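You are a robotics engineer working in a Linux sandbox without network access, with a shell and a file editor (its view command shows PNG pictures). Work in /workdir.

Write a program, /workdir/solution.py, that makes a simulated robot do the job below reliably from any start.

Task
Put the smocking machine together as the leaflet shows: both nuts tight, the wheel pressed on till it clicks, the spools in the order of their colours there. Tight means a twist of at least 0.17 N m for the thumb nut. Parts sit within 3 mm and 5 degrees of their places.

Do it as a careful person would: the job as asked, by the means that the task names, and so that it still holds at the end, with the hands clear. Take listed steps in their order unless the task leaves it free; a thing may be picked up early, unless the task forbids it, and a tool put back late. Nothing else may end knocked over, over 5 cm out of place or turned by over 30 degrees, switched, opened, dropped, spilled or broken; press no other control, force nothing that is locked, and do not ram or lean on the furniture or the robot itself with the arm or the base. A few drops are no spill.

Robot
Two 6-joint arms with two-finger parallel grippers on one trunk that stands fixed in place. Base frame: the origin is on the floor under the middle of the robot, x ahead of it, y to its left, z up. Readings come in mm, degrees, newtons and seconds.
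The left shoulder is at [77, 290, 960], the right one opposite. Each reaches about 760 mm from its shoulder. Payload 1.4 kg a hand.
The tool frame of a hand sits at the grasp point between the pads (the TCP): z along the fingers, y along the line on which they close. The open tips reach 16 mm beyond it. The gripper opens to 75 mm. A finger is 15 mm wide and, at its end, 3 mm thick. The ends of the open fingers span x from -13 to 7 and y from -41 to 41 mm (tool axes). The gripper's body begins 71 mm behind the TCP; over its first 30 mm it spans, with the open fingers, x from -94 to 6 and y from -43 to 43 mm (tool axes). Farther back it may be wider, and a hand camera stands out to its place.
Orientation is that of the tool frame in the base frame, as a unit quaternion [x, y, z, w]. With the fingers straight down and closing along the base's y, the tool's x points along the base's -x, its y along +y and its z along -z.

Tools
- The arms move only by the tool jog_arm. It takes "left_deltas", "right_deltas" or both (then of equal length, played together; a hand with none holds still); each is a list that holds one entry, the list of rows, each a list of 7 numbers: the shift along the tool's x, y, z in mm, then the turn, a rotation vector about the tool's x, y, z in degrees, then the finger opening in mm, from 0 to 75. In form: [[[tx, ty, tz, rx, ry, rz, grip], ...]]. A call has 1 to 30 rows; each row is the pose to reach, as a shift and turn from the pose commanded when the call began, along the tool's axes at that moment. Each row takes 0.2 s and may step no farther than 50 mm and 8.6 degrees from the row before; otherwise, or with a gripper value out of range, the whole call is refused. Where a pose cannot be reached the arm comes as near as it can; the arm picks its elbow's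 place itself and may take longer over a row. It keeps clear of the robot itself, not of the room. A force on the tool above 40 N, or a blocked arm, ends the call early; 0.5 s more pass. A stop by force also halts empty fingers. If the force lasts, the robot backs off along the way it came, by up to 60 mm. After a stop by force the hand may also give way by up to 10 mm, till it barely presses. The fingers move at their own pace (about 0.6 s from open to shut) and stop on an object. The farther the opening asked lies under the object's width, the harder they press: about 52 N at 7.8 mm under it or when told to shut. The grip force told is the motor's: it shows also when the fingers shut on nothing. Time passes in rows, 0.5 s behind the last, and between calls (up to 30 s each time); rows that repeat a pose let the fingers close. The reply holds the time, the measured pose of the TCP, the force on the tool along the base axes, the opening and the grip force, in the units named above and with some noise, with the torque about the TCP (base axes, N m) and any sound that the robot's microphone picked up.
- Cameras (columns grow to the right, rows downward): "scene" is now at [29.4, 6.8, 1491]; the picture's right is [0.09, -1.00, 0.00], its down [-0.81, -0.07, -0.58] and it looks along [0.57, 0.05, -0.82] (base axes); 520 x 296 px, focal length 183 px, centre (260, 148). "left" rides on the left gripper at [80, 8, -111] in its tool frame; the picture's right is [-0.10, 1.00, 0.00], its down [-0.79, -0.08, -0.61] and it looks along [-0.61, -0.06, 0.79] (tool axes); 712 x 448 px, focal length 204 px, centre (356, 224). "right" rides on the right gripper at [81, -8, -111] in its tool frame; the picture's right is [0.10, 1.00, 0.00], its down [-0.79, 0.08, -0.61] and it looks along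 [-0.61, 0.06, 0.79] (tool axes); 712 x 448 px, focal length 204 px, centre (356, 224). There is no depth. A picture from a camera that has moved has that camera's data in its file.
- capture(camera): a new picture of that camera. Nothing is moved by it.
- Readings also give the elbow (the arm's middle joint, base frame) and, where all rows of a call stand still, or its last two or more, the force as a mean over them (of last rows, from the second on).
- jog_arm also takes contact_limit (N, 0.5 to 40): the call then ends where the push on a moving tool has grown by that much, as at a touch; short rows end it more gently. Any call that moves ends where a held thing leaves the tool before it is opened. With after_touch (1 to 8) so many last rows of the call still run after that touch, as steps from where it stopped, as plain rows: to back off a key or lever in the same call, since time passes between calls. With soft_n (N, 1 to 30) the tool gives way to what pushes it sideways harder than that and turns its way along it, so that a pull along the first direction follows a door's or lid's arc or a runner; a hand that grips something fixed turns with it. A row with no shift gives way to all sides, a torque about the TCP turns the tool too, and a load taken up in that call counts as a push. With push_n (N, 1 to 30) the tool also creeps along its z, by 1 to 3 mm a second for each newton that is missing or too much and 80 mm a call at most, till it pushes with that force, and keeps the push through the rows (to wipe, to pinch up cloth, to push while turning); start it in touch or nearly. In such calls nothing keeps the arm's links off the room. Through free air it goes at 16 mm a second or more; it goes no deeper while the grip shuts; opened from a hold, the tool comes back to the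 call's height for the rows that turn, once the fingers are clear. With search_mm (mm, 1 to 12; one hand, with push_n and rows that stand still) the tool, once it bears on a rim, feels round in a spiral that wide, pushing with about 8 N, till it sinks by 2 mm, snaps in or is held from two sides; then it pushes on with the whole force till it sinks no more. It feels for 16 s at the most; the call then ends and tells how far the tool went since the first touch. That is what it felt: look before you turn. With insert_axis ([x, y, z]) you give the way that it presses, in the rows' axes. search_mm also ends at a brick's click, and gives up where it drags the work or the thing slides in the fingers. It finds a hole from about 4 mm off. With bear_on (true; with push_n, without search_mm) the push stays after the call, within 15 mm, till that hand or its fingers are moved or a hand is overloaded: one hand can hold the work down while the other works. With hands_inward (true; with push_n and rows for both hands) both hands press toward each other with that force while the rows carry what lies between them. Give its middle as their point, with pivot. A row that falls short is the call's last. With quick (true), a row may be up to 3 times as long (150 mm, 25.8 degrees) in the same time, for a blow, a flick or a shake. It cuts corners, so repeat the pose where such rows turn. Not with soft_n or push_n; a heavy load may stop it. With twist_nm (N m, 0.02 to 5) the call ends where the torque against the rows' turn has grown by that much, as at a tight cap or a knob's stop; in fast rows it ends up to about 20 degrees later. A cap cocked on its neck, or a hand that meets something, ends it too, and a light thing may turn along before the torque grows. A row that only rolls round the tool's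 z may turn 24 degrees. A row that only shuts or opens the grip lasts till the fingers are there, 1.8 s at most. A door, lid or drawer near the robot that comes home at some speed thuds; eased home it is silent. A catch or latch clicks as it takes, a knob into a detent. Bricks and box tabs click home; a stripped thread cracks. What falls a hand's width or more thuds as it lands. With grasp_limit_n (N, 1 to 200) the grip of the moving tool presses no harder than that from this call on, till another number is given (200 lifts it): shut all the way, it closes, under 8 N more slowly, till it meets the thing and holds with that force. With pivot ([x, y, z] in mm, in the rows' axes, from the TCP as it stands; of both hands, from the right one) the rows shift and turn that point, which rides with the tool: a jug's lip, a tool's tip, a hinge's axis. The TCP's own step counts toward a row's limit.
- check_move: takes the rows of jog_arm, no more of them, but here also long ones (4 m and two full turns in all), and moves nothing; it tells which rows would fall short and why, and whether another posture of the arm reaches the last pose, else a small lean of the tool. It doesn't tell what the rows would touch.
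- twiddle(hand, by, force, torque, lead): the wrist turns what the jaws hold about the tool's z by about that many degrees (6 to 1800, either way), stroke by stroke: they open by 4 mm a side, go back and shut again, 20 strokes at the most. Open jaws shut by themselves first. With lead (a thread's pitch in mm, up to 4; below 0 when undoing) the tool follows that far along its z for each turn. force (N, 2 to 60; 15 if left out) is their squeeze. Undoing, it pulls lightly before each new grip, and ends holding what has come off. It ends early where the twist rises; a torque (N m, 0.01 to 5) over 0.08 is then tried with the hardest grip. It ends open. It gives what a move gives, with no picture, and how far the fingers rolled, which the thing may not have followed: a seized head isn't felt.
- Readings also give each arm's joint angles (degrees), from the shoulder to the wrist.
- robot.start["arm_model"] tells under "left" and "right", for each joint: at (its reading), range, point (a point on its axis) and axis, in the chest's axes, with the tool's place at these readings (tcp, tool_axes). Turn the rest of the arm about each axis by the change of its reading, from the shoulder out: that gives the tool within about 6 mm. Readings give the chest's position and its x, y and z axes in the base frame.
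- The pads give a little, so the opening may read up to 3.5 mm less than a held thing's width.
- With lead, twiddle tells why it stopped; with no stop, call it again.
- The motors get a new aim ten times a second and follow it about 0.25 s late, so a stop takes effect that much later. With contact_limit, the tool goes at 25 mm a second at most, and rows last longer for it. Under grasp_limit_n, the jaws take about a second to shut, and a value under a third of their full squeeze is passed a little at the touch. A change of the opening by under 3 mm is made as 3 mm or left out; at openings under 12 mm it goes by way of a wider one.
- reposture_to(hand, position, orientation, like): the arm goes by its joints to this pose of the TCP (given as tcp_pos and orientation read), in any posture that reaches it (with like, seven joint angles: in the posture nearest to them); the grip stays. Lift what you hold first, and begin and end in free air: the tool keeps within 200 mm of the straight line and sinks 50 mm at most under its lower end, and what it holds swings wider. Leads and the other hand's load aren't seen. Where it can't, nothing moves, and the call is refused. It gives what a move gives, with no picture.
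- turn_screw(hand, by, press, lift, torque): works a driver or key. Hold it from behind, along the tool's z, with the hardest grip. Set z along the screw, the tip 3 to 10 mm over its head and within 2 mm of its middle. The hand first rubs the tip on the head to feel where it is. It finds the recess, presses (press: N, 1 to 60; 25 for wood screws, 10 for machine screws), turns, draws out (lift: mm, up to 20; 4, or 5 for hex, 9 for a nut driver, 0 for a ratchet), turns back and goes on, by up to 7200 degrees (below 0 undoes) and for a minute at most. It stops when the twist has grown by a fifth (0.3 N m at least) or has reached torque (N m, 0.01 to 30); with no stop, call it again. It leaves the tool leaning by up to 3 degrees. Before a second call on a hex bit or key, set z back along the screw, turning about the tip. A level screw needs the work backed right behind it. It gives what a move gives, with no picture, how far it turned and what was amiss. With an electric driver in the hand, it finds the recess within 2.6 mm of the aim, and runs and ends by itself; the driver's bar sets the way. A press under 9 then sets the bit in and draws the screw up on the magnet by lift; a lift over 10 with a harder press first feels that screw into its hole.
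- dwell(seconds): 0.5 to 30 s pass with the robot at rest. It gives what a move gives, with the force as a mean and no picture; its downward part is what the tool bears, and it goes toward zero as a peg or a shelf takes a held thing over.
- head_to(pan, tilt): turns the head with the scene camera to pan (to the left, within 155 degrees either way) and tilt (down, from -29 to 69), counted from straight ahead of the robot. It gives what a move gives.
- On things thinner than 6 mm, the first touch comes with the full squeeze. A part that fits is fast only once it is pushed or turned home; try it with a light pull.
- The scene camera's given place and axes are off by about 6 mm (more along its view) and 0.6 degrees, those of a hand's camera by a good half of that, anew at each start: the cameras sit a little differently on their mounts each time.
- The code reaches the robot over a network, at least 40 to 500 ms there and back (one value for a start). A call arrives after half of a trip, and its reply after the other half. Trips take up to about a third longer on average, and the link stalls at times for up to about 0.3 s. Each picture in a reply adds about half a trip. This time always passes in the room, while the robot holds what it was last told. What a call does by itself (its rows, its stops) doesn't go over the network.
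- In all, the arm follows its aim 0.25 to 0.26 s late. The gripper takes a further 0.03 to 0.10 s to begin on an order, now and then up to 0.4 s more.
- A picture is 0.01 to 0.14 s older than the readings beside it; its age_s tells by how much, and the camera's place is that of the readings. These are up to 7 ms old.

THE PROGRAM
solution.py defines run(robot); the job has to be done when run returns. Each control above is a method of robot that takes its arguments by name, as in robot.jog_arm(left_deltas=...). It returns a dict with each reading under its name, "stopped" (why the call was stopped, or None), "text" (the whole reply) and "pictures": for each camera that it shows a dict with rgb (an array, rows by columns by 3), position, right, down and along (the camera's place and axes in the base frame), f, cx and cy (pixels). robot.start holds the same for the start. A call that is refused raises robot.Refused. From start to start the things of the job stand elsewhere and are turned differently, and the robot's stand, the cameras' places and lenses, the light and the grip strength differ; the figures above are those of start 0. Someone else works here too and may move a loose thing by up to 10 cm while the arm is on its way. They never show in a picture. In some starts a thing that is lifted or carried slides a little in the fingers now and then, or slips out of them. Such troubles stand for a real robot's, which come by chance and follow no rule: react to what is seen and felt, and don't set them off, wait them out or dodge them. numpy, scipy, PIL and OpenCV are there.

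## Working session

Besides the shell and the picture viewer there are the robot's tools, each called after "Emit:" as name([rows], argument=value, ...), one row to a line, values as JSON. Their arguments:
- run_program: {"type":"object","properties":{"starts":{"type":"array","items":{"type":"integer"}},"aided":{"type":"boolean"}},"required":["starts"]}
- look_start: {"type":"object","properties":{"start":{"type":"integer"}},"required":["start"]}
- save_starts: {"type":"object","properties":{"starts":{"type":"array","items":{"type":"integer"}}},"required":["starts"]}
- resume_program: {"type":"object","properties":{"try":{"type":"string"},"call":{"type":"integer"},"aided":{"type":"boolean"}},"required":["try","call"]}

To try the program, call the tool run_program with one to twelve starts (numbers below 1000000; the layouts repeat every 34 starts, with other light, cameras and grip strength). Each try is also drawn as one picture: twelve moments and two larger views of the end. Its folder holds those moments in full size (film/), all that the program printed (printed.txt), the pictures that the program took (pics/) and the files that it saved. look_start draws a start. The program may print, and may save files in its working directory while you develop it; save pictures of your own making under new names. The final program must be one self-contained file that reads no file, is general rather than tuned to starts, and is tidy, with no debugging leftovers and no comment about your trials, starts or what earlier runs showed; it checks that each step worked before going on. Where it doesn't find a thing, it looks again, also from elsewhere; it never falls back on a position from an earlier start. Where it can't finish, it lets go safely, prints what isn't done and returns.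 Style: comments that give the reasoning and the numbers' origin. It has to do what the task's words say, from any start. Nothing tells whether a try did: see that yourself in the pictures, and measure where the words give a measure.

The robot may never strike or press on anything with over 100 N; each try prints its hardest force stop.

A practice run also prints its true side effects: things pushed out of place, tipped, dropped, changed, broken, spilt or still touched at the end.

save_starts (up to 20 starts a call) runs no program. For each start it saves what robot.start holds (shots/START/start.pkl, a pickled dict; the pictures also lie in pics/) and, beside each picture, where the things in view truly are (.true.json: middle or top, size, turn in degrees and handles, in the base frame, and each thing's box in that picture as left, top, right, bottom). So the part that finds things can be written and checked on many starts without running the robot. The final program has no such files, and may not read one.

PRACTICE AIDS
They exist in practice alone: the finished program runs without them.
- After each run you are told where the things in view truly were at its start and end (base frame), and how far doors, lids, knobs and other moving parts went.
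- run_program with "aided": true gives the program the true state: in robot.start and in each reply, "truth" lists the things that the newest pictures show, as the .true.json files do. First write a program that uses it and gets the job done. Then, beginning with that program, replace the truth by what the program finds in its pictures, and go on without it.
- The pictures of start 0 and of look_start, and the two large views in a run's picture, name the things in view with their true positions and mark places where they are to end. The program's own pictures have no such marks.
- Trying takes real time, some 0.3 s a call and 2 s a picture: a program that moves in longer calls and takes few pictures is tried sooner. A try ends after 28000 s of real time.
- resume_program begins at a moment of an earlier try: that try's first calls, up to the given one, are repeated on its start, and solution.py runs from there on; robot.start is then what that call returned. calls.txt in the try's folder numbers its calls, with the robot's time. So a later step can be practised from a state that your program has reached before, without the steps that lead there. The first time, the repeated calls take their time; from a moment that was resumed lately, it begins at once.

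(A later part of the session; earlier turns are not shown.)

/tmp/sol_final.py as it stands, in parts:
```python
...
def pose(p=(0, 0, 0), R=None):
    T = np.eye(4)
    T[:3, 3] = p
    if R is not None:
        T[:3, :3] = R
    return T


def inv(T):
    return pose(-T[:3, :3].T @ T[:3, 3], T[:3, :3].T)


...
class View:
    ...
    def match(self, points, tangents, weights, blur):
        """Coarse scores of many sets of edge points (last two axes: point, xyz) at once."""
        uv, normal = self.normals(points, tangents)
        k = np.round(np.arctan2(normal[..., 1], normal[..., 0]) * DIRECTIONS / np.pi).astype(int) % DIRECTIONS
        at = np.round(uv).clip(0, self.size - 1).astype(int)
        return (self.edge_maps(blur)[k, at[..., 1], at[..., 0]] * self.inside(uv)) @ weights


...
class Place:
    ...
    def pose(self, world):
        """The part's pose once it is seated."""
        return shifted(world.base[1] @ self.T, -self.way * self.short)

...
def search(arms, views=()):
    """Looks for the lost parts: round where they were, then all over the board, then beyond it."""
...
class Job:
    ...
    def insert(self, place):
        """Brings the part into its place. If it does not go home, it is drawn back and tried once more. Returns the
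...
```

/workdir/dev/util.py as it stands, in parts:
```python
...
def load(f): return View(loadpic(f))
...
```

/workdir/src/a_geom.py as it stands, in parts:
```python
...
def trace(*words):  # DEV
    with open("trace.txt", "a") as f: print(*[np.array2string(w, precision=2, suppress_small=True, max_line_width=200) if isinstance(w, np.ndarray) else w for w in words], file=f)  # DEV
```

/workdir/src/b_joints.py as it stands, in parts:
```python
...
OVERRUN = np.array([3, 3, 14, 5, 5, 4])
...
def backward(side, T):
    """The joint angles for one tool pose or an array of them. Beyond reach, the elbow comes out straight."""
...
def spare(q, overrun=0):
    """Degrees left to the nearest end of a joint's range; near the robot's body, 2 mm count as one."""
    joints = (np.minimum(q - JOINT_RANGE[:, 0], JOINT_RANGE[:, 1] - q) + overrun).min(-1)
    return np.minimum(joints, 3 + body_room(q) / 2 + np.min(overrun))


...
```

View /workdir/runs/037_start351/film.png

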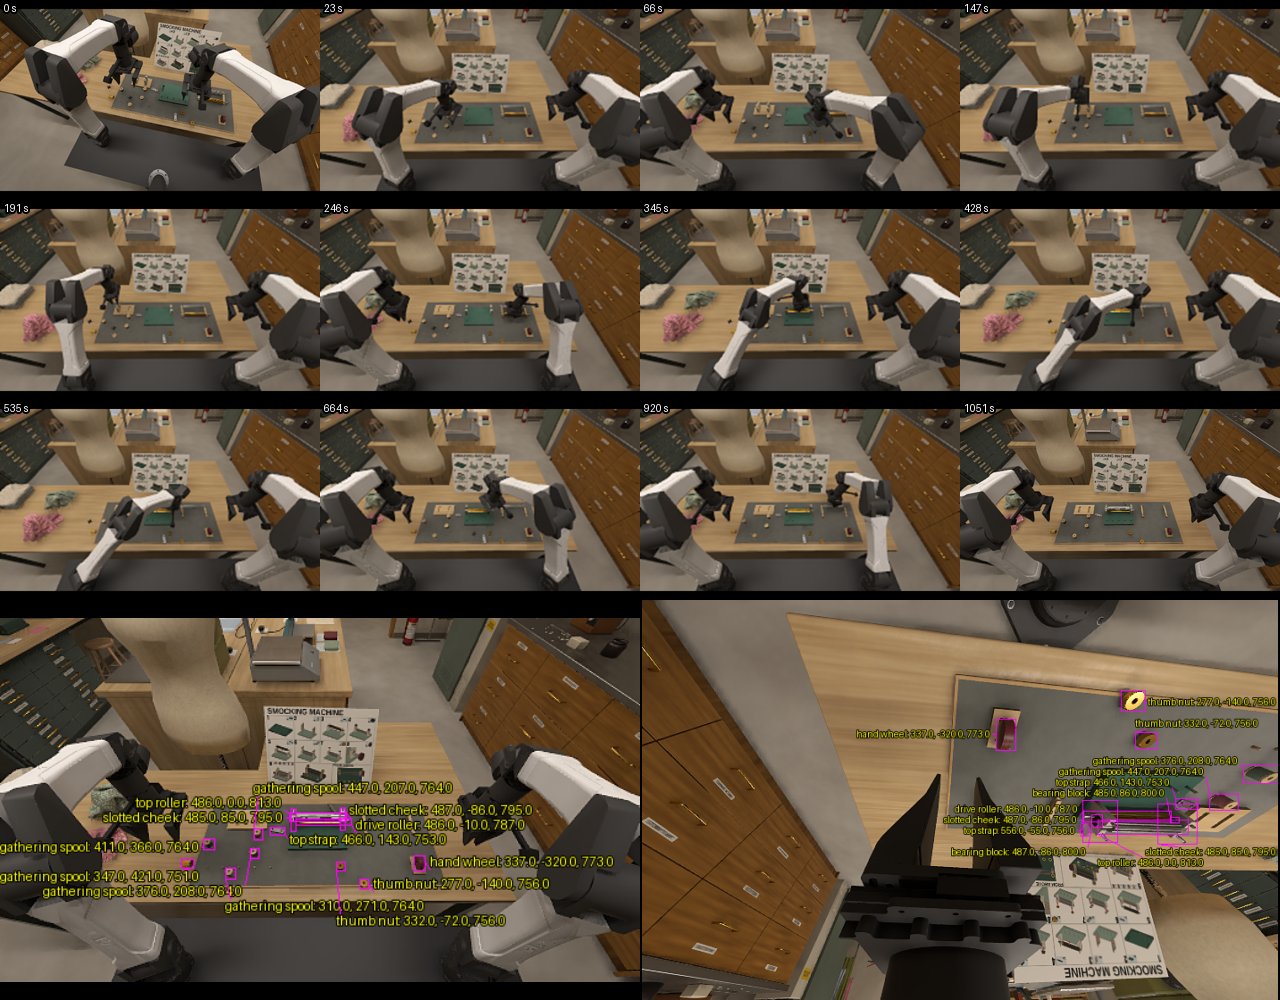

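```bash
cd /workdir; cat src/b_joints.py src/i_plan.py
```

```text
from a_geom import *
# ----------------------------------------------------------------------------
# Kinematics. Lengths and ranges are those of the robot's arm model; side is 1 for the left arm, -1 for the right
# ----------------------------------------------------------------------------

DOWN = np.diag([-1.0, 1.0, -1.0])  # the tool's axes with the fingers straight down
UPPER_ARM, FOREARM, WRIST, HAND = np.array([[0, 0, 264], [245, 0, 60], [0, 0, -74], [-44, 0, -166.3]])
SHOULDER_OUT = 20.0
# The hand's outermost points in the tool frame: the gripper's rail, the fingers' tip and back, the wrist, the camera.
HAND_BULK = np.vstack([box_corners((-85, -54, -70), (0, 54, -48)), (7, 0, 16), (-35, 0, -14), (-64, 0, -140), (92, 0, -130)])
CAMERA = np.array([80.0, 0, -111])
BEAM = np.array([163.0, 450, 859])  # the front, the ends and the top of the beam that carries the arms, as the cameras show it
# The ranges that are planned with, a few degrees inside the true ones. The elbow is straight at 14 degrees, and near
# that the arm loses its way; 38 costs only 11 mm of reach. Short moves that follow the plan may go on by the OVERRUN.
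JOINT_RANGE = np.array([[-148, 173], [-88, 118], [38, 175], [-85, 85], [5, 175], [-116, 116]], float)
OVERRUN = np.array([3, 3, 14, 5, 5, 4])


def pointing(p, azimuth, tilt):
    """The tool at p, its fingers tilted from straight down toward the azimuth, closing along a level line."""
    return pose(p, rot(Z, azimuth) @ rot(Y, -tilt) @ DOWN)


def shoulder(side):
    return np.array([60.0, 300.0 * side, 960.0])


def spin(k, degrees):
    """Rotations about the k-th coordinate axis, for one angle or an array of them."""
    R, i, j = np.zeros((*np.shape(degrees), 3, 3)), (k + 1) % 3, (k + 2) % 3
    cos, sin = np.cos(np.radians(degrees)), np.sin(np.radians(degrees))
    R[..., k, k], R[..., i, i], R[..., j, j], R[..., j, i], R[..., i, j] = 1, cos, cos, sin, -sin
    return R


def chain(side, q):
    """The tool's pose at the joint angles q (one set or many), and each joint's axis and a point on it."""
    a = spin(2, -side * q[..., 0])
    b = a @ spin(1, q[..., 1])
    c = b @ spin(1, q[..., 2] - 90)
    d = c @ spin(1, q[..., 3] - 90)
    e = d @ spin(0, side * (q[..., 4] - 90))
    f = e @ spin(2, side * q[..., 5])
    none = a @ np.zeros(3)
    points = shoulder(side) + np.cumsum([none, a @ X * SHOULDER_OUT, b @ UPPER_ARM, c @ FOREARM, d @ WRIST, none], axis=0)
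    T = np.zeros((*q.shape[:-1], 4, 4))
    T[..., :3, :3], T[..., :3, 3], T[..., 3, 3] = f @ DOWN, points[-1] + f @ HAND, 1
    return T, np.array([-side * a @ Z, a @ Y, a @ Y, a @ Y, side * d @ X, side * e @ Z]), points


def forward(side, q):
    return chain(side, q)[0]


def jacobian(side, q, offset=0.0):
    """Shift (mm) and turn (degrees) of the point at this offset from the TCP, for a degree of each joint."""
    T, axes, points = chain(side, q)
    return np.c_[np.radians(np.cross(axes, T[:3, 3] + offset - points)), axes].T


def backward(side, T):
    """The joint angles for one tool pose or an array of them. Beyond reach, the elbow comes out straight."""
    f = T[..., :3, :3] @ DOWN
    wrist = T[..., :3, 3] - f @ HAND - shoulder(side)
    pan = np.arctan2(wrist[..., 1], wrist[..., 0])
    cos, sin = np.cos(pan)[..., None], np.sin(pan)[..., None]
    ahead, across = cos * f[..., 0, :] + sin * f[..., 1, :], cos * f[..., 1, :] - sin * f[..., 0, :]
    pitch = np.arctan2(ahead[..., 2], f[..., 2, 2])
    lean, roll = -np.arcsin(np.clip(across[..., 2], -1, 1)), np.arctan2(across[..., 0], across[..., 1])
    out = np.hypot(wrist[..., 0], wrist[..., 1]) - SHOULDER_OUT - WRIST[2] * np.sin(pitch)
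    up = wrist[..., 2] - WRIST[2] * np.cos(pitch)
    upper, fore = norm(UPPER_ARM), norm(FOREARM)
    bend = np.arccos(np.clip((out ** 2 + up ** 2 - upper ** 2 - fore ** 2) / (2 * upper * fore), -1, 1))
    lift = np.arctan2(out, up) - np.arctan2(fore * np.sin(bend), upper + fore * np.cos(bend))
    elbow = bend + np.arctan2(FOREARM[2], FOREARM[0])
    q = [-side * pan, lift, elbow, pitch - lift - elbow + np.pi, np.pi / 2 + side * lean, side * roll]
    return np.degrees(np.stack(q, -1))


def body_room(q):
    """By how many mm the hand stays outside the space that the robot keeps clear round its beam and its shoulders
    (as measured with check_move). The arms mirror each other."""
    x, y, z = np.moveaxis(apply(forward(1, q), HAND_BULK), -1, 0)
    beam = np.linalg.norm(np.maximum([x - 134, np.abs(y) - 417, z - 852], 0), axis=0)
    return np.minimum(beam, np.hypot(x - 60, y - 300) - 36).min(-1) - 40


def blindness(q, spot):
    """The cost of the beam being in the way from the hand's camera to a spot (in the tool frame), or nearly so."""
    line = np.abs(apply(forward(1, q), np.linspace(CAMERA, spot, 16)))
    return np.maximum((BEAM - line).min(-1).max(-1) + 8, 0) / 3


def spare(q, overrun=0):
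    """Degrees left to the nearest end of a joint's range; near the robot's body, 2 mm count as one."""
    joints = (np.minimum(q - JOINT_RANGE[:, 0], JOINT_RANGE[:, 1] - q) + overrun).min(-1)
    return np.minimum(joints, 3 + body_room(q) / 2 + np.min(overrun))


def cramp(left):
    """The cost of a posture with that many degrees to spare: slight at first, steep where corrections run out of room."""
    return (np.maximum(22 - left, 0) / 12) ** 2 + (np.maximum(10 - left, 0) / 2) ** 2
from h_leaflet import *
# ----------------------------------------------------------------------------
# Choosing the arm and the grasp, and the stops on the way where one grasp does not serve both ends
# ----------------------------------------------------------------------------

# From the wrist's pitch joint to the fingertips. A push along this line does not bend the soft wrist.
STIFF_LINE = unit([44, 0, 256])
HOVER = 12.0  # mm over a part from which it is looked at
LEEWAY = 1.5  # mm of the hand's margins that are given up as a last resort
PICK_ROOM, RELEASE_ROOM = 8.0, 5.0  # mm by which the fingers open past a part's width, at the least


class Station:
    """A pose in which a part is taken or left, and what each way of holding it there costs (inf: can't be done).
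    way: the line along which it comes and goes; care: how much a stiff push along that line matters;
    askew: degrees by which the fingers turn the part round the upright as they shut; sides: the arms that may serve it;
    shunned: poses of the tool that have failed there."""

    def __init__(self, kind, T, way=Z * 30, room=PICK_ROOM, care=1.0, leeway=LEEWAY, askew=0, sides=(1, -1), shunned=()):
        self.kind, self.T, self.way, self.room, self.care, self.leeway = kind, T, way, room, care, leeway
        self.sides, self.shunned = sides, shunned
        self.tools = (T @ kind.alike)[:, None] @ kind.grasps  # by likeness of the part and by grasp
        if askew:
            tips = apply(self.tools, [TIP_MIDDLE])[..., 0, :]
            self.tools = pose(R=rot(Z, askew)) @ self.tools
            self.tools[..., :3, 3] += tips - apply(self.tools, [TIP_MIDDLE])[..., 0, :]
        self.costs, self.checked = None, False

    def rate(self, arms, relief):
        self.costs = np.full((len(arms), *self.tools.shape[:2]), np.inf)
        like, grasp = np.nonzero((self.tools[..., 2, 2] < -0.35) & (np.abs(self.tools[..., 2, 1]) < 0.55))
        tools = self.tools[like, grasp]
        clear = self.clearance(relief, tools, grasp, rough=True) >= -self.leeway
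        like, grasp, tools = like[clear], grasp[clear], tools[clear]
        off_line = np.degrees(np.arccos(np.clip(-(tools[:, :3, :3] @ STIFF_LINE) @ unit(self.way), -1, 1)))
        cost = self.kind.costs[grasp] / 2 + self.care * (off_line / 40) ** 2 + 12 * tools[:, 2, 1] ** 2
        for T in self.shunned:  # alike: the fingers close along the same line, within 20 degrees and 20 mm
            cost += 10 * (np.abs(tools[:, :3, 1] @ T[:3, 1]) > 0.94) * (np.linalg.norm(tools[:, :3, 3] - T[:3, 3], axis=1) < 20)
        over = tools.copy()
        over[:, 2, 3] += self.rise(tools) + HOVER
        for costs, arm in zip(self.costs, arms):
            q = arm.joints(np.array([tools, shifted(tools, self.way), over]))
            left = spare(q).min(0)
            # The straighter the elbow, the more the hand scatters toward and away from the shoulder.
            strain = cramp(left) + blindness(q[0], TIP_MIDDLE) + self.care * (np.maximum(70 - q[0, :, 2], 0) / 40) ** 2
            costs[like, grasp] = np.where((left > 2) & (arm.side in self.sides), cost + strain, np.inf)
        return self

    def rise(self, tools):
        """How far the fingertips have to rise to be level with the part's top."""
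        return apply(self.T, self.kind.corners)[:, 2].max() - apply(tools, [TIP_MIDDLE])[..., 0, 2]

    def clearance(self, relief, tools, grasp, **options):
        """The fingers sweep from the part's width out to the opening that lets it in."""
        clearance = np.zeros(len(tools))
        for width in np.unique(self.kind.widths[grasp]):
            for some in np.array_split(np.flatnonzero(self.kind.widths[grasp] == width), len(tools) // 200 + 1):
                clearance[some] = np.min([HAND_CLOUD.clearance(relief, tools[some], width + more, **options)
                                          for more in np.linspace(0, self.room, int(self.room // 9) + 2)], axis=0)
        return clearance

    def check(self, relief):
        """Strikes out what the rough check let through, and marks down what passes narrowly."""
        like, grasp = np.nonzero(np.isfinite(self.costs).any(0))
        tools = self.tools[like, grasp]
        for wider, cost in ((3, 0.7), (1, 1.8)):
            narrow = self.clearance(relief, tools, grasp, wider=wider) < 0
            like, grasp, tools = like[narrow], grasp[narrow], tools[narrow]
            self.costs[:, like, grasp] += cost
        clearance = self.clearance(relief, tools, grasp)
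        self.costs[:, like, grasp] += np.select([clearance >= 0, clearance >= -self.leeway], [0, 13 - 4 * clearance], np.inf)
        self.checked = True
        return self


class Move:
    """One carry: the arm, the grasp's number, the part's pose (of its likenesses) at both ends, and the tool's pose
    in the part's frame and the fingers' least room before they shut."""

    def __init__(self, arms, start, end):
        total = start.costs.min(1) + end.costs.min(1)
        k, self.grasp = np.unravel_index(total.argmin(), total.shape)
        self.arm, self.cost, self.end = arms[k], total.min(), end
        first, last = (s.costs[k, :, self.grasp].argmin() for s in (start, end))
        self.taken, self.left = start.T @ start.kind.alike[first], end.T @ end.kind.alike[last]
        self.approach, self.room = inv(self.taken) @ start.tools[first, self.grasp], start.room


def pick_station(thing, arms, relief):
    """The station at which a loose part is taken. Where no hand can come square to it, one may come askew and wider
    open; a light part follows the shutting fingers."""
    def station(**options):
        return Station(thing.kind, thing.T, shunned=thing.missed, **options).rate(arms, relief).check(relief)

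    square = station()
    if square.costs.min() < 14 or thing.kind.weight > 0.5:
        return square
    others = [station(room=2 * PICK_ROOM, askew=angle) for angle in (-28, 28)] + [station(leeway=2 * LEEWAY)]
    return min([square] + others, key=lambda s: s.costs.min() + 10 * (s is not square))


def free_spots(radius, relief, arms, count):
    """Places on the mat with room all round a part of that radius: the best few for each arm, and for both."""
    x, y = np.meshgrid(np.arange(-170, 110, 10.0), np.arange(-380, 381, 10.0))
    spots = np.c_[x.ravel(), y.ravel(), np.full(x.size, MAT)]
    inside = ((spots[:, :2] > BOARD[0] + radius + 12) & (spots[:, :2] < BOARD[1] - radius - 12)).all(1)
    distance = cv2.distanceTransform(np.uint8(relief.heights <= MAT + 1), cv2.DIST_L2, cv2.DIST_MASK_PRECISE)
    crowding = sum(distance[tuple(relief.cells(spots).T)] < radius + room + 0.5 for room in (8, 16, 25, 40, 60))
    spots, crowding = spots[inside & (crowding < 5)], crowding[inside & (crowding < 5)]
    # An arm has the widest choice of postures some 380 mm from its shoulder.
    reach = [np.abs(np.linalg.norm((spots - apply(arm.site, shoulder(arm.side)))[:, :2], axis=1) - 380) for arm in arms]
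    return spots[sorted({k for r in reach + [np.max(reach, axis=0)] if len(r) for k in distinct(-r - 30 * crowding, spots, 60, count)})]


def stops(kind, relief, arms, count, leeway=0):
    """Stations at which a part may be put down on the way. It may be let go leaning a little, and drops flat."""
    if kind in ROLLERS:  # on the mat it would roll away
        yield Station(kind, dict(HOLDERS)[kind]).rate(arms, relief)
        return
    for rest in kind.rests:
        footprint = (kind.corners @ rest.T)[:, :2]
        middle = (footprint.min(0) + footprint.max(0)) / 2
        turns = 1 if kind.round and abs(rest[2, 2]) > 0.9 else 12 if len(kind.flips) > 1 else 24
        for spot, k in itertools.product(free_spots(int(np.linalg.norm(footprint - middle, axis=1).max()), relief, arms, count), range(turns)):
            R = rot(Z, 15 * k)
            yield Station(kind, kind.resting(R @ rest, *spot - R @ np.r_[middle, 0]), care=1.5, leeway=leeway).rate(arms, relief)


def next_move(thing, goal, arms, relief):
    """The first carry of the cheapest series, of three at most, that brings the part to the goal station."""
    start = pick_station(thing, arms, relief)
    goal.rate(arms, relief).check(relief)
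    direct, extra = Move(arms, start, goal), 9.0  # what one more carry costs
    if direct.cost < extra + 3:
        return direct
    between = list(stops(thing.kind, relief, arms, 1))
    while between:
        first, last = (s.costs.min(1).ravel() for s in (start, goal))
        costs = np.array([s.costs.min(1).ravel() for s in between])
        to, onward = (costs + first).min(1) + extra, (costs + last).min(1)
        second = (costs + onward[:, None]).min(0) + extra
        totals = np.array([to + onward, to + (costs + second).min(1)])
        hops, k = np.unravel_index(totals.argmin(), totals.shape)
        if totals.min() >= direct.cost:
            break
        series = [k, (costs + costs[k] + onward[:, None]).min(1).argmin()][:hops + 1]
        if all(between[n].checked for n in series):
            move = Move(arms, start, between[k])
            move.cost = totals.min()
            return move
        for n in series:
            if not between[n].checked:
                between[n].check(relief)
    if not np.isfinite(direct.cost):
        raise Trouble("no grasp brings the %s to its place" % thing.kind.name)
    return direct


def move_aside(start, arms, relief):
    """The cheapest carry from the start station to any free spot, if it can be the usual way up."""
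    for count, leeway in ((1, 0), (5, 0), (5, 4 * LEEWAY)):
        moves = [Move(arms, start, stop) for stop in stops(start.kind, relief, arms, count, leeway)]
        for move in sorted(moves, key=lambda m: m.cost - 4 * start.kind.upright(m.end.T))[:20]:
            move = Move(arms, start, move.end.check(relief))
            if np.isfinite(move.cost):
                return move
    raise Trouble("there is no way to put the %s aside" % start.kind.name)
```

```bash
cd /workdir; export OMP_NUM_THREADS=1; cat runs/037_start351/pics/545_right.json; ls runs/037_start351/pics/*.json | tail -32 | xargs -n1 basename | tr '\n' ' '; cat > dev/q1.py <<'EOF'
import sys,glob,json,os
sys.path.insert(0,'/workdir/src')
import numpy as np
from b_joints import *
d=sys.argv[1]; lo=int(sys.argv[2]); hi=int(sys.argv[3]) if len(sys.argv)>3 else 9999
def cam(j): return pose(j['position'],np.c_[j['right'],j['down'],j['along']])
M={'left':pose((80,8,-111),np.c_[[-0.10,1,0],[-0.79,-0.08,-0.61],[-0.61,-0.06,0.79]]),'right':pose((81,-8,-111),np.c_[[0.10,1,0],[-0.79,0.08,-0.61],[-0.61,0.06,0.79]])}
for k in M:
    U,_,V=np.linalg.svd(M[k][:3,:3]); M[k][:3,:3]=U@V
np.set_printoptions(precision=1,suppress=True,linewidth=200)
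for f in sorted(glob.glob(d+'/pics/*.json'),key=lambda f:int(os.path.basename(f).split('_')[0])):
    n,name=os.path.basename(f)[:-5].split('_')[:2]
    if lo<=int(n)<=hi and name in M:
        j=json.load(open(f)); T=cam(j)@inv(M[name]); q=backward(1 if name=='left' else -1,T)
        print(n,name,T[:3,3],q,'spare %.1f %.1f'%(spare(q),spare(q,OVERRUN)))
EOF
python dev/q1.py runs/037_start351 470
```

```text
{"position": [398.5, -90.4, 969.5], "right": [-0.1122, 0.9929, -0.0406], "down": [0.7803, 0.1134, 0.6151], "along": [0.6153, 0.0373, -0.7874], "f": 203.8, "cx": 356.0, "cy": 224.0, "age_s": 0.037}464_left.json 466_left.json 469_left.json 471_left.json 473_left.json 476_right.json 478_right.json 481_right.json 483_right.json 488_right.json 491_right.json 493_right.json 497_right.json 499_right.json 501_right.json 502_right.json 505_right.json 508_right.json 511_right.json 518_right.json 521_right.json 523_right.json 526_right.json 528_right.json 530_right.json 532_right.json 534_right.json 536_right.json 538_right.json 541_right.json 543_right.json 545_right.json 471 left [445.9  46.2 872.5] [ 34.   48.6  59.3  63.7  88.9 -11.1] spare 21.3 26.3
473 left [397.3   0.8 875. ] [41.7 44.  66.8 59.5 89.5 -3.4] spare 25.5 30.5
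476 right [387.3 -44.3 872.6] [38.8 32.8 85.9 48.9 90.4 -5.9] spare 36.1 41.1
478 right [433.4 -99.3 871.4] [29.1 35.  82.7 50.1 91.9 -1.1] spare 34.9 39.9
481 right [ 528.2 -252.2  805.7] [  4.9  55.2  62.1  64.4  72.8 -85. ] spare 20.6 25.6
483 right [ 531.2 -251.6  799. ] [  4.6  55.9  62.5  62.9  71.7 -85.1] spare 22.1 27.1
488 right [ 529.3 -249.2  770.9] [  4.9  58.3  64.5  58.9  71.7 -85. ] spare 26.1 31.1
491 right [ 527.3 -248.4  781.9] [  5.   57.5  63.4  61.4  71.7 -85. ] spare 23.6 28.6
493 right [481.6  -5.6 836.7] [ 35.8  49.8  66.1  47.3  80.4 -54.3] spare 28.1 42.1
497 right [485.5  -3.6 831.2] [ 35.6  50.4  66.4  45.7  80.2 -54.7] spare 28.4 42.4
499 right [487.   -4.1 817.2] [ 35.5  51.4  67.8  43.1  80.3 -54.7] spare 29.8 43.8
501 right [486.2  -3.2 817.3] [ 35.7  51.4  67.7  43.2  80.4 -54.6] spare 29.7 43.7
502 right [486.2  -3.2 817.3] [ 35.7  51.5  67.7  43.2  80.4 -54.6] spare 29.7 43.7
505 right [482.   -3.5 848.4] [ 36.   48.6  65.8  48.   80.6 -54.4] spare 27.8 41.8
508 right [285.5 -39.6 785.9] [ 48.5  31.  110.8  32.7  98.5  40.9] spare 13.4 16.4
511 right [284.8 -40.3 778. ] [ 48.5  32.  111.4  31.3  98.5  41. ] spare 10.3 13.3
518 right [284.2 -41.2 770.7] [ 48.4  32.9 112.1  29.8  98.5  41. ] spare 7.7 10.7
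521 right [284.9 -41.  777.1] [ 48.4  32.1 111.6  31.   98.5  41. ] spare 10.1 13.1
523 right [470.  -87.6 870.3] [27.3 50.3 56.6 66.9 96.5 26. ] spare 18.1 23.1
526 right [472.3 -89.4 862.1] [27.  50.6 57.9 65.1 96.5 26.2] spare 19.9 24.9
528 right [472.4 -87.7 855.1] [27.1 50.6 59.5 63.1 96.4 26.3] spare 21.5 26.9
530 right [471.4 -90.6 862.5] [26.9 50.2 58.6 64.8 96.5 26. ] spare 20.2 25.2
532 right [476.6 -87.  857.6] [26.2 58.8 44.1 74.8 94.  25.5] spare 6.1 15.2
534 right [470.8 -89.2 863.9] [26.1 59.3 42.  78.1 93.5 25.2] spare 4.0 11.9
536 right [471.5 -88.4 857.9] [26.1 59.5 42.9 76.9 93.5 25.3] spare 4.9 13.1
538 right [470.2 -90.3 863.3] [26.  59.9 41.2 78.9 93.6 25.2] spare 3.2 11.1
541 right [470.1 -89.6 858. ] [26.1 59.7 42.7 77.4 93.5 25.3] spare 4.7 12.6
543 right [473.3 -90.4 863.4] [25.9 61.4 38.2 80.4 93.6 24.8] spare 0.2 9.6
545 right [480.5 -85.7 859.1] [25.6 67.9 26.6 85.9 92.3 24.8] spare -11.4 2.6
```

```bash
cd /workdir; for b in 033 034 035 036; do echo "== $b"; grep -hE "^AGAIN" runs/${b}_start*/trace.txt | sed -E 's/ [0-9]+$//' | cut -c1-70 | sort | uniq -c | sort -rn | head -8; done; cat > dev/r9.py <<'EOF'
import glob,re,sys,collections
import numpy as np
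rows=collections.defaultdict(list)
for f in sorted(sum((glob.glob('/workdir/runs/%s_start*/trace.txt'%b) for b in sys.argv[1:]),[])):
    kind=None; seq=[]
    for l in open(f):
        if l.startswith('====='):
            m=re.match(r'===== (retake )?([a-z ]+?) \[.*?\] (left|right)',l); kind=m.group(2); arm=m.group(3)
            m=re.search(r'to \[\s*(\S+)\s+(\S+)',l); side=('L' if float(m.group(2))>0 else 'R') if m else '?'
            seq=[]; rows[kind].append((f.split('/')[-2],arm,side,seq))
        elif l.startswith('  rim'):
            seq.append(l)
for k,v in rows.items():
    c=collections.defaultdict(list)
    for f,a,s,seq in v:
        if seq: c[a[0]+s].append(len(seq))
    print(k,{a:sorted(x) for a,x in c.items()} if k in('bearing block','top strap') else collections.Counter(sum(c.values(),[])))
EOF
python dev/r9.py 034 035 036
```

```text
== 033
      2 AGAIN left thumb nut the thumb nut has slid too far in the fingers
      1 AGAIN left top strap the top strap has slid too far in the fingers
      1 AGAIN left top strap the top strap does not go in
      1 AGAIN left thumb nut stopped in row 11 (right hand): the held thing le
== 034
      2 AGAIN right bearing block the bearing block jams
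      2 AGAIN right bearing block the bearing block does not go in
      2 AGAIN left top strap the top strap has slid too far in the fingers
      2 AGAIN left cheek the cheek does not go in
      1 AGAIN left bearing block the bearing block does not go in
== 035
      1 AGAIN left top strap the top strap has slid too far in the fingers
      1 AGAIN left thumb nut the thumb nut does not go in
      1 AGAIN left cheek the left hand does not get to its place
      1 AGAIN left cheek stopped in row 14 (left hand): the force on the tool 
      1 AGAIN drive roller stopped in row 8 (right hand): the held thing left 
== 036
      2 AGAIN left top strap the top strap does not go in
      1 AGAIN spool 3 from the left the spool jams
      1 AGAIN right top strap stopped in row 5 (right hand): the held thing le
      1 AGAIN right bearing block the bearing block jams
      1 AGAIN right bearing block the bearing block does not go in
      1 AGAIN drive roller stopped in row 10 (right hand): the held thing left
cheek Counter({1: 55, 2: 8, 3: 6, 5: 2, 18: 1})
drive roller Counter({1: 35})
bearing block {'rR': [1, 1, 1, 1, 1, 1, 1, 1, 1, 2, 2, 2, 2, 2, 2, 2, 3, 3, 3, 4, 6, 6, 7], 'lL': [1, 1, 1, 1, 1, 1, 1, 1, 1, 1, 1, 1, 1, 1, 1, 1, 1, 1, 1, 1, 1, 1, 1, 1, 2, 2, 2, 2, 2, 2, 3, 3, 4, 11], 'lR': [1, 1, 1, 1, 1, 1, 1, 1, 1, 1, 1, 2, 2, 10, 18]}
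top roller Counter({1: 32, 2: 2})
top strap {'rR': [2, 2, 2, 2, 2, 2, 2, 2, 2, 2, 2, 2, 2, 2, 2, 2, 2, 2, 2, 2, 3, 3, 3, 4, 4], 'rL': [2, 2, 2, 2, 2, 2, 2, 2, 2], 'lL': [2, 2, 2, 2, 2, 2, 2, 2, 2, 2, 2, 2, 2, 2, 2, 2, 2, 2, 2, 2, 2, 3, 3, 3, 7, 20], 'lR': [2, 2, 2, 2, 2, 2, 2, 2, 4]}
thumb nut Counter({1: 48, 2: 14, 3: 3, 4: 1, 16: 1})
hand wheel Counter({1: 26, 2: 5, 5: 1, 3: 1})
spool Counter({1: 137, 2: 22, 3: 7, 5: 2, 4: 1, 9: 1})
```

```bash
cd /workdir; cat src/l_nut.py src/m_wheel.py
```

```text
from k_seat import *
# ----------------------------------------------------------------------------
# Screwing a nut down. The robot's own twiddle turns about the tool's z as it is read, which is degrees off and
# can't be stood upright at far places; so the strokes are made here, about the stud's true axis
# ----------------------------------------------------------------------------

STROKE, NUT_OPENING = 140, 36.0  # degrees that one call's rows can turn, and 6 mm of room on each side of the nut
TIGHT = 0.23  # N m: a third more than the task's 0.17, for the torque is only reckoned from the motors


class Strokes:
    """An arm, the fingers' tilt, their tips' height over the nut's middle, and the azimuths (clockwise) of a stroke."""

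    def __init__(self, arm, tilt, rise, centres, relief):
        self.arm, self.tilt, self.rise, self.cost = arm, tilt, rise, np.inf
        azimuths = np.arange(180, -181, -5)
        tools = np.array([self.tools(centre, azimuths) for centre in centres])
        q = arm.joints(np.concatenate([tools, shifted(tools[:1], Z * 20)]))
        left = spare(q).min(0)
        for opening in (24, NUT_OPENING + 2):
            left[left > 4] *= HAND_CLOUD.clearance(relief, tools[-1, left > 4], opening) >= 0
        for first, count in itertools.product(range(len(azimuths)), range(7, STROKE // 5 + 2)):
            some = slice(first, first + count)
            if len(left[some]) == count and left[some].min() > 4:
                strain = 0.7 * cramp(left[some].min()) + (max(70 - q[0, some, 2].min(), 0) / 30) ** 2
                cost = 3 * STROKE / (5 * count - 5) + ((tilt - 15) / 25) ** 2 + rise / 2 + strain
                if cost < self.cost:
                    self.cost, self.start, self.end = cost, azimuths[first], azimuths[some][-1]

    def tools(self, centre, azimuths):
        """The more the fingers are tilted, the farther their tips reach past the stud, or the nut would squirt out."""
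        tips = [centre + rot(Z, azimuth) @ (max(self.tilt - 15, 0) / 8, 0, self.rise) for azimuth in azimuths]
        return np.array([pointing(tip, azimuth, self.tilt) @ pose(-TIP_MIDDLE) for tip, azimuth in zip(tips, azimuths)])

    def turn(self, centre, start, end, opening, **options):
        """One call: the fingers shut or open, then the hand swings round the stud, easing in and out."""
        count = min(int(abs(end - start) / 5.4) + 2, 27)
        t = np.arange(1, count + 1) / count
        aims = self.arm.commands(self.arm.joints(self.tools(centre, start + (end - start) * t * t * (3 - 2 * t))))[0]
        self.arm.send([self.arm.aim] + aims + aims[-1:] * 2, opening, **options)

    def make(self, centre, angle, **options):
        """Turns the nut by that angle, bearing on it with 2 N, and comes back open. Returns how sure it is that the
        nut has stood fast: 1 where the twist has reached its limit, 0.5 where the fingers have slipped off, else 0."""
        arm, fast = self.arm, 0
        arm.load = -2.0
        try:
            self.turn(centre, self.start, self.start - angle, 0.0, **options)
        except Trouble as stop:
            trace("  stop", stop, arm.moment)  # DEV
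            fast = 1 if "torque" in str(stop) else 0.5 if "left the tool" in str(stop) else 0
            if not fast:
                raise
        finally:
            arm.load = 0.0
        middle = self.start - angle / 2
        width, azimuth = arm.width, middle + wrap(heading(arm.tool()[:3, 1]) - 90 - middle)
        trace("  stroke", options, fast, "%.2f" % arm.moment[2], width, "%.0f" % azimuth, arm.force)  # DEV
        if "twist_nm" in options:
            arm.send(arm.ease())
        self.turn(centre, azimuth, self.start, NUT_OPENING)
        if fast != 0.5 and not 19.5 < width < 26.5:
            raise Trouble("the fingers did not get hold of the nut on its stud")
        return fast


def plan_strokes(arms, place):
    world = arms[0].world
    centres, relief = [place.thing.T[:3, 3], apply(world.base[1], place.T[:3, 3])], world.relief(but=place.thing)
    best = min((Strokes(arm, tilt, rise, centres, relief) for arm in arms for tilt in range(5, 61, 5) for rise in (-1.0, 0.5)),
               key=lambda strokes: strokes.cost)
    if not np.isfinite(best.cost):
        raise Trouble("no hand has room to turn the %s" % place.name)
    trace("strokes", best.arm.name, best.tilt, best.rise, best.start, best.end, best.cost)  # DEV
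    return best


def tighten(strokes, place):
    """Runs the nut down under a light grip, which slips once it is seated. Then turns it with the hardest grip
    until the twist has twice reached the limit, in short strokes, since pads that slip on it walk off."""
    arm, nut, world, reach = strokes.arm, place.thing, strokes.arm.world, strokes.start - strokes.end

    def measure(expected):
        """The nut's height over its seat, and its middle, as seen."""
        view, home = arm.look(), world.base[1] @ place.T
        nut.T = shifted(home, Z * expected)
        start = tipped([view], world, nut.T)  # one view tells its height only if the stud's place is known
        fit = fit_thing([view], NUT.shape, start, start, belief((0.15, 0.15, 1), 1), world.bodies(but=nut))
        trace("nut", "%.2f" % fit.share, fit.T[:3, 3] - home[:3, 3], arm.robot.true(NUT, fit.T, True))  # DEV
        if fit.share < 0.35:
            raise Trouble("the %s is not seen on its stud" % place.name)
        nut.T = shifted(home, Z * max(fit.T[2, 3] - home[2, 3], 0))
        return nut.T[2, 3] - home[2, 3], np.r_[fit.T[:2, 3], nut.T[2, 3]]

    def start(centre):
        return strokes.tools(centre, [strokes.start])[0]

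    arm.travel(arm.joints(shifted(start(nut.T[:3, 3]), Z * 18)), NUT_OPENING)
    arm.look()
    arm.slide(start(nut.T[:3, 3]))
    first = height = nut.T[2, 3] - place.T[2, 3]
    angle = run = seated = fast = 0  # degrees of the last stroke, of all, and of the firm ones near the seat
    # Heights are seen to about a millimetre, and two turns more than make up for that.
    while fast < 2 and seated < 720 and run < 16 * 360:
        height, centre = measure(max(height - PITCH * angle / 360, 0))
        arm.settle(start(centre), 1.5)
        if height > 1.2 and PITCH * run / 360 < first + 1:
            angle = reach
            strokes.make(centre, angle, grasp_limit_n=15)
        else:
            angle = min(reach, 40 if fast else 70)
            sign = strokes.make(centre, angle, grasp_limit_n=200, twist_nm=TIGHT)
            fast, seated = fast + sign if sign else 0, seated + angle * (height < 1.8)
        run += angle
    arm.slide(shifted(arm.tool(), Z * 20))
    if height > 2.2:
        raise Trouble("the %s does not come down on its seat" % place.name)
    nut.T = world.base[1] @ place.T
from l_nut import *
# ----------------------------------------------------------------------------
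# Pressing the wheel home. That takes up to 25 N, which would shove the machine across the mat, so the other hand
# bears against the drive roller's far end, in line with the push. If it slips off that, it meets the cheek close by
# ----------------------------------------------------------------------------

TIP_CORNERS = box_corners((TIP_REAR, -2.5, TIP), (TIP_FRONT, 2.5, TIP))  # of the shut fingers
ROLLER_END = np.array([SLOT_X, 94.0, CHEEK_FOOT + CHEEK_SLOT + 3])  # low on it, for the fingers ride up under load


def backing_pose(arm):
    """The tool's pose with a corner of its shut fingers on the drive roller's left end, and that corner. The rest of
    the hand leans well away from the cheek, the wrist gives little, and the camera is high enough to see the board."""
    face, relief, options = apply(arm.world.base[1], ROLLER_END), arm.world.relief(), []
    for azimuth, tilt, roll in itertools.product(range(-110, -39, 10), range(35, 71, 5), range(0, 360, 20)):
        R = pointing(0 * Z, azimuth, tilt)[:3, :3] @ rot(Z, roll)
        corner = TIP_CORNERS[(TIP_CORNERS @ R[1]).argmin()]
        tool = pose(face - R @ corner, R)
        q = arm.joints(np.array([tool, shifted(tool, 20 * Y), shifted(tool, 20 * Y + 30 * Z)]))
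        hand = apply(tool, np.vstack(HAND_CLOUD.points(0, rough=True))) - face
        left, low = spare(q).min(), max(900 - (tool @ arm.mount)[2, 3], 0)
        if left > 8 and (hand[:, 1] > 0.3 * np.minimum(hand[:, 2], 50) - 4)[hand[:, 2] < 70].all():
            cost = (norm(arm.give(q[0], -20 * Y, at=corner)) / 10) ** 2 + (max(25 - left, 0) / 12) ** 2 + (low / 60) ** 2
            options.append((cost, tool, corner))
    for _, tool, corner in sorted(options, key=lambda option: option[0]):
        if HAND_CLOUD.clearance(relief, shifted(tool, 7 * Y), 0) >= 0:
            trace("backing", _, tool[:3, 2], tool[:3, 1]); backing_pose.note = _, tool[:3, 2].round(2)  # DEV
            return tool, corner
    raise Trouble("the %s hand has no room behind the machine's left cheek" % arm.name)


def clicked(*arms):
    return any(sound in arm.heard for arm in arms for sound in ("snap", "click"))


def press_wheel(arm, other):
    """Both hands push toward each other, 4 N harder each time, until the wheel is heard to click."""
    backing, corner = backing_pose(other)
    other.travel(other.joints(shifted(backing, 20 * Y)), 0.0)
    other.look()
    other.slide(shifted(backing, 10 * Y))
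    other.settle(shifted(backing, 10 * Y), 2.0, corner)
    other.look()
    other.steer(backing, corner)
    # Each arm is bent from where it now stands. The far hand also bears down a little, against riding up.
    pushes = {arm: (arm.q.copy(), Y, arm.grasp[:3, 3]), other: (other.q.copy(), -Y - 0.1 * Z, corner)}
    try:
        for force in range(3, 40, 4):
            aims = {a: a.neutral(q) + a.give(q, way * force, at=at) for a, (q, way, at) in pushes.items()}
            jog({a: list(np.linspace(a.aim, aim, 6)[1:]) + [aim] * 2 for a, aim in aims.items()})
            trace("  press", force, arm.force, other.force, apply(other.tool(), corner) - apply(backing, corner), gap(arm.tool(), arm.tool(pushes[arm][0])), arm.heard.strip())  # DEV
            if clicked(arm, other) or max(norm(arm.force), norm(other.force)) > 35:  # the robot stops at 40 N
                break
    except Trouble:
        if not clicked(arm, other):
            raise
    finally:
        rest = {a: a.neutral(a.q) for a in (arm, other)}
        jog({a: list(np.linspace(a.aim, aim, 8)[1:]) + [aim] for a, aim in rest.items()})
        other.slide(shifted(other.tool(), 20 * Y))
    if not clicked(arm, other):
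        raise Trouble("the wheel has not clicked")
```

```bash
cd /workdir; export OMP_NUM_THREADS=1; cat dev/harness.py | head -120; python dev/q1.py runs/037_start344 215 345
```

```text
import sys,pickle,time,traceback,os
import numpy as np, cv2
NAMES={'cheek':'slotted cheek','spool':'gathering spool'}
class Rec:
    """wraps robot: counts calls, records them; truth (aided runs) is used for logging only"""
    def __init__(s,robot,n0=0):
        s._r=robot; s.start=robot.start; s.Refused=robot.Refused; s.n=n0; s.log=[]; s.truth=None; s.notes=[]; s.looks=[]; s.last=dict(robot.start); s.B=None; s.t0=time.time(); s.job=None; s.recent=[]
        s.note(robot.start)
    def note(s,r):
        if r.get('truth'):
            s.truth=r['truth']; s.recent=(s.recent+[r['truth']])[-12:]
            for t in s.truth:
                if s.B is None and t['name']=='top roller': s.B=np.array([t['centre'][0]-70,t['centre'][1]+250,0])
    def __getattr__(s,name):
        if name.startswith('_'): raise AttributeError(name)
        f=getattr(s._r,name)
        def call(**k):
            s.n+=1
            try: r=f(**k)
            except s.Refused as e:
                s.log.append((s.n,name,k,{'refused':str(e)})); raise
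            q=dict(r); q.pop('text',None)
            if q.get('pictures'): q['pictures']={c:{a:b for a,b in p.items() if a!='rgb'} for c,p in q['pictures'].items()}
            s.log.append((s.n,name,k,q)); s.last.update(r); s.note(r)
            if r.get('heard') or r.get('stopped'): open('trace.txt','a').write('!! call %d %s %s\n'%(s.n,r.get('heard'),r.get('stopped')))
            if s.n%100==0: s.save()
            return r
        return call
    def save(s):
        pickle.dump((s.log,s.notes),open('log.pkl','wb')); pickle.dump(s.looks,open('looks.pkl','wb'))
    def true(s,kind,T,yaw=False):
        if not s.truth or s.B is None: return '#%d'%s.n
        c=kind.corners; p=T[:3,:3]@((c.min(0)+c.max(0))/2)+T[:3,3]
        m=[t for t in s.truth if t['name']==NAMES.get(kind.name,kind.name)]
        if not m: return '#%d T?'%s.n
        t=min(m,key=lambda t:np.linalg.norm(t['centre']-s.B-p)); d=t['centre']-s.B-p
        return '#%d T(%.1f %.1f %.1f)'%(s.n,*d)+(' yaw %d tilt %d'%(t['yaw'],t['tilt']) if yaw else '')
    def held(s,arm,view,free):
        s.notes.append(dict(n=s.n,arm=arm.name,kind=arm.thing.kind.name,T=view.T,mount=arm.mount,gripped=arm.gripped,width=arm.width,free=free,base=arm.world.base[1],
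            things=[(t.kind.name,t.T,t.fitted) for t in arm.world.things if not (t.held or t.lost)],B=s.B))
    def looked(s,arm,view):
        s.looks.append(dict(n=s.n,arm=arm.name,T=view.T,located=view.located,mount=arm.mount,width=arm.width,base=arm.world.base[1],B=s.B,scenery=[T for _,T in arm.world.scenery],
            things=[(t.kind.name,t.T,t.fitted,t.held,t.lost,t.leaning) for t in arm.world.things]))
    def judge(s,job):
        s.save()
        out='clock %.0f calls %d real %.0f cpu %.0f'%(s.last['clock'],s.n,time.time()-s.t0,time.process_time())
        if s.truth and s.B is not None:
            L=[t for tr in s.recent[-4:][::-1] for t in tr]
            b=[t for t in L if t['name'].endswith('base')]
            if b:
                b=b[0]; a=np.radians(b['yaw']+90); R=np.array([[np.cos(a),-np.sin(a),0],[np.sin(a),np.cos(a),0],[0,0,1]]); o=np.r_[b['centre'][:2],0]
                out+=' base %s yaw %s'%((o-s.B)[:2],b['yaw']); worst=[]
                for p in job.places:
                    c=p.kind.corners; q=R@(p.T[:3,:3]@((c.min(0)+c.max(0))/2)+p.T[:3,3])+o
                    m=[t for t in L if t['name']==NAMES.get(p.kind.name,p.kind.name)]
                    if not m: worst.append((99,p.name,None)); continue
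                    t=min(m,key=lambda t:np.linalg.norm(t['centre']-q)); d=t['centre']-q
                    worst.append((np.linalg.norm(d),p.name,t['tilt'])); open('trace.txt','a').write('JUDGE %s %s yaw %s tilt %s\n'%(p.name,d.round(1),t['yaw'],t['tilt']))
                out+=' worst '+', '.join('%s %.1f'%(n,d) for d,n,_ in sorted(worst,key=lambda w:-w[0])[:3])
        print(out); open('trace.txt','a').write('END '+out+'\n')
    def show(s,view,things,others=(),T=None,r=56):
        T=things[0][1] if T is None else T
        c=things[0][0].corners(); c=T[:3,:3]@((c.min(0)+c.max(0))/2)+T[:3,3]; sc=3
        c=view.project(c)[0]; x0=int(np.clip(c[0]-r,0,view.size[0]-2*r)); y0=int(np.clip(c[1]-r,0,view.size[1]-2*r))
        im=cv2.resize(view.rgb[y0:y0+2*r,x0:x0+2*r,::-1],None,fx=sc,fy=sc,interpolation=cv2.INTER_CUBIC)
        uv=np.round((view.project(view.edges(things,others)[0])[0]-[x0,y0]+.5)*sc-.5).astype(int); uv=uv[((uv>=0)&(uv<2*r*sc)).all(1)]
        im[uv[:,1],uv[:,0]]=(0,255,255); im=np.ascontiguousarray(im[::-1,::-1]); cv2.putText(im,str(s.n),(3,14),0,.5,(0,255,255),1)
        cv2.imwrite('dbg_%04d.jpg'%s.n,im,[cv2.IMWRITE_JPEG_QUALITY,92])
216 right [ 476.5 -170.7  875.8] [16.1 40.8 72.1 58.1 88.2  4.7] spare 26.9 31.9
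218 right [ 554.6 -238.9  877. ] [ 6.2 46.5 62.6 52.2 86.1 -5.1] spare 24.6 37.8
221 left [455.   -3.  878.5] [36.1 33.1 88.5 25.6 84.  -6.5] spare 50.5 64.4
223 left [403.1 -44.1 877.3] [44.4 30.5 92.9 23.4 88.   0.6] spare 54.9 66.6
227 right [ 451.7 -113.1  877. ] [24.8 40.2 72.8 57.9 87.5 -1.9] spare 27.1 32.1
229 right [ 502.2 -176.9  875.6] [ 15.5  47.4  60.6  63.4  86.8 -11.2] spare 21.6 26.6
232 left [347.7 279.2 793. ] [  9.7   8.1 146.8   0.2 109.7  43. ] spare 28.2 33.2
235 left [347.7 278.2 785.5] [  9.9   9.9 147.3  -2.  109.8  42.9] spare 27.7 33.0
241 left [348.  277.8 774.7] [ 10.   12.7 147.7  -5.  109.9  43. ] spare 27.3 33.2
244 left [349.2 278.2 781.4] [  9.9  11.1 147.3  -3.3 109.9  43. ] spare 27.7 33.7
247 left [521.3 -21.8 858.9] [ 37.2  53.2  57.2  41.8 106.1  34.5] spare 19.2 33.2
249 left [520.3 -23.  850.8] [ 37.3  53.3  58.9  39.8 106.2  34.7] spare 20.9 34.9
252 left [523.6 -23.1 846.4] [ 37.2  53.6  59.6  38.2 106.4  34.4] spare 21.6 35.6
255 left [518.5 -20.1 851.4] [ 37.2  52.4  60.4  39.3 106.3  34.6] spare 22.4 36.4
257 left [519.3 -22.8 845.8] [ 37.3  52.7  61.4  37.5 105.9  34.6] spare 23.4 37.4
261 left [520.7 -19.4 851.4] [ 37.   52.6  60.1  39.2 106.2  34.5] spare 22.1 36.1
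263 left [522.5 -22.5 845.7] [ 37.1  53.2  60.6  37.5 105.9  34.5] spare 22.6 36.6
265 left [520.9 -17.1 851.8] [ 36.8  52.2  60.9  38.8 106.2  34.4] spare 22.9 36.9
268 left [522.1 -21.9 845.7] [ 37.   53.   60.9  37.5 105.7  34.5] spare 22.9 36.9
270 left [524.  -17.3 850.5] [ 36.6  53.   59.8  39.1 106.1  34.4] spare 21.8 35.8
272 left [524.  -20.7 845.8] [ 36.9  53.1  60.9  37.2 106.   34.5] spare 22.9 36.9
275 left [521.6 -15.7 851.9] [ 36.7  52.   61.1  38.6 106.2  34.4] spare 23.1 37.1
277 left [523.9 -18.5 846. ] [ 36.8  52.4  62.2  36.3 106.3  34.4] spare 24.2 38.2
281 left [519.9 -20.2 851.6] [ 37.1  52.6  60.1  39.3 106.1  34.4] spare 22.1 36.1
284 left [522.  -22.9 846. ] [ 37.1  53.1  60.8  37.4 105.9  34.3] spare 22.8 36.8
286 left [517.3 -19.  850.8] [ 37.3  51.9  61.7  38.5 106.4  34.6] spare 23.7 37.7
288 left [520.1 -21.5 846.2] [ 37.2  52.1  62.7  36.2 106.2  34.5] spare 24.7 38.7
296 left [520.3 -18.1 850.8] [ 36.9  52.6  60.2  39.3 106.2  34.4] spare 22.2 36.2
298 left [524.1 -21.  845.9] [ 36.9  53.   60.9  37.1 106.   34.4] spare 22.9 36.9
302 left [521.4 -20.6 859.4] [ 37.1  53.3  56.9  42.3 106.3  34.5] spare 18.9 32.9
304 left [520.8 -22.2 850.2] [ 37.2  53.6  58.5  40.2 106.1  34.4] spare 20.5 34.5
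306 left [519.5 -23.  836.5] [ 37.4  54.5  59.9  38.2 106.2  34.4] spare 21.9 35.9
308 left [519.9 -22.2 820.5] [ 37.3  55.4  62.   35.2 106.1  34.3] spare 24.0 38.0
311 left [520.3 -22.  835.7] [ 37.3  54.4  60.3  37.8 106.2  34.4] spare 22.3 36.3
313 left [453.8  -1.8 878. ] [36.1 32.8 89.  25.4 84.1 -6.4] spare 51.0 64.6
315 left [403.1 -43.4 877.4] [44.3 30.4 93.1 23.4 88.2  0.6] spare 55.1 66.6
319 right [ 452.6 -112.5  877.3] [24.8 40.5 72.3 58.2 87.6 -1.8] spare 26.8 31.8
321 right [ 502.5 -176.   874.9] [ 15.6  47.6  60.5  63.4  86.9 -11.1] spare 21.6 26.6
324 right [ 576.8 -358.3  814.6] [-9.  49.7 72.3 43.1 96.8 84.2] spare 31.8 35.8
326 right [ 577.2 -356.9  805.6] [-8.8 50.6 72.7 42.  97.  84.6] spare 31.4 35.4
335 right [ 582.1 -358.8  781.7] [-9.  53.8 72.5 38.7 96.9 84.5] spare 31.5 35.5
338 right [ 579.  -357.3  790. ] [-8.9 53.  71.8 41.1 96.8 84.5] spare 31.5 35.5
343 right [526.6 -96.8 844.4] [ 25.6  47.3  69.1  47.3  82.9 -61.5] spare 31.1 42.7
```

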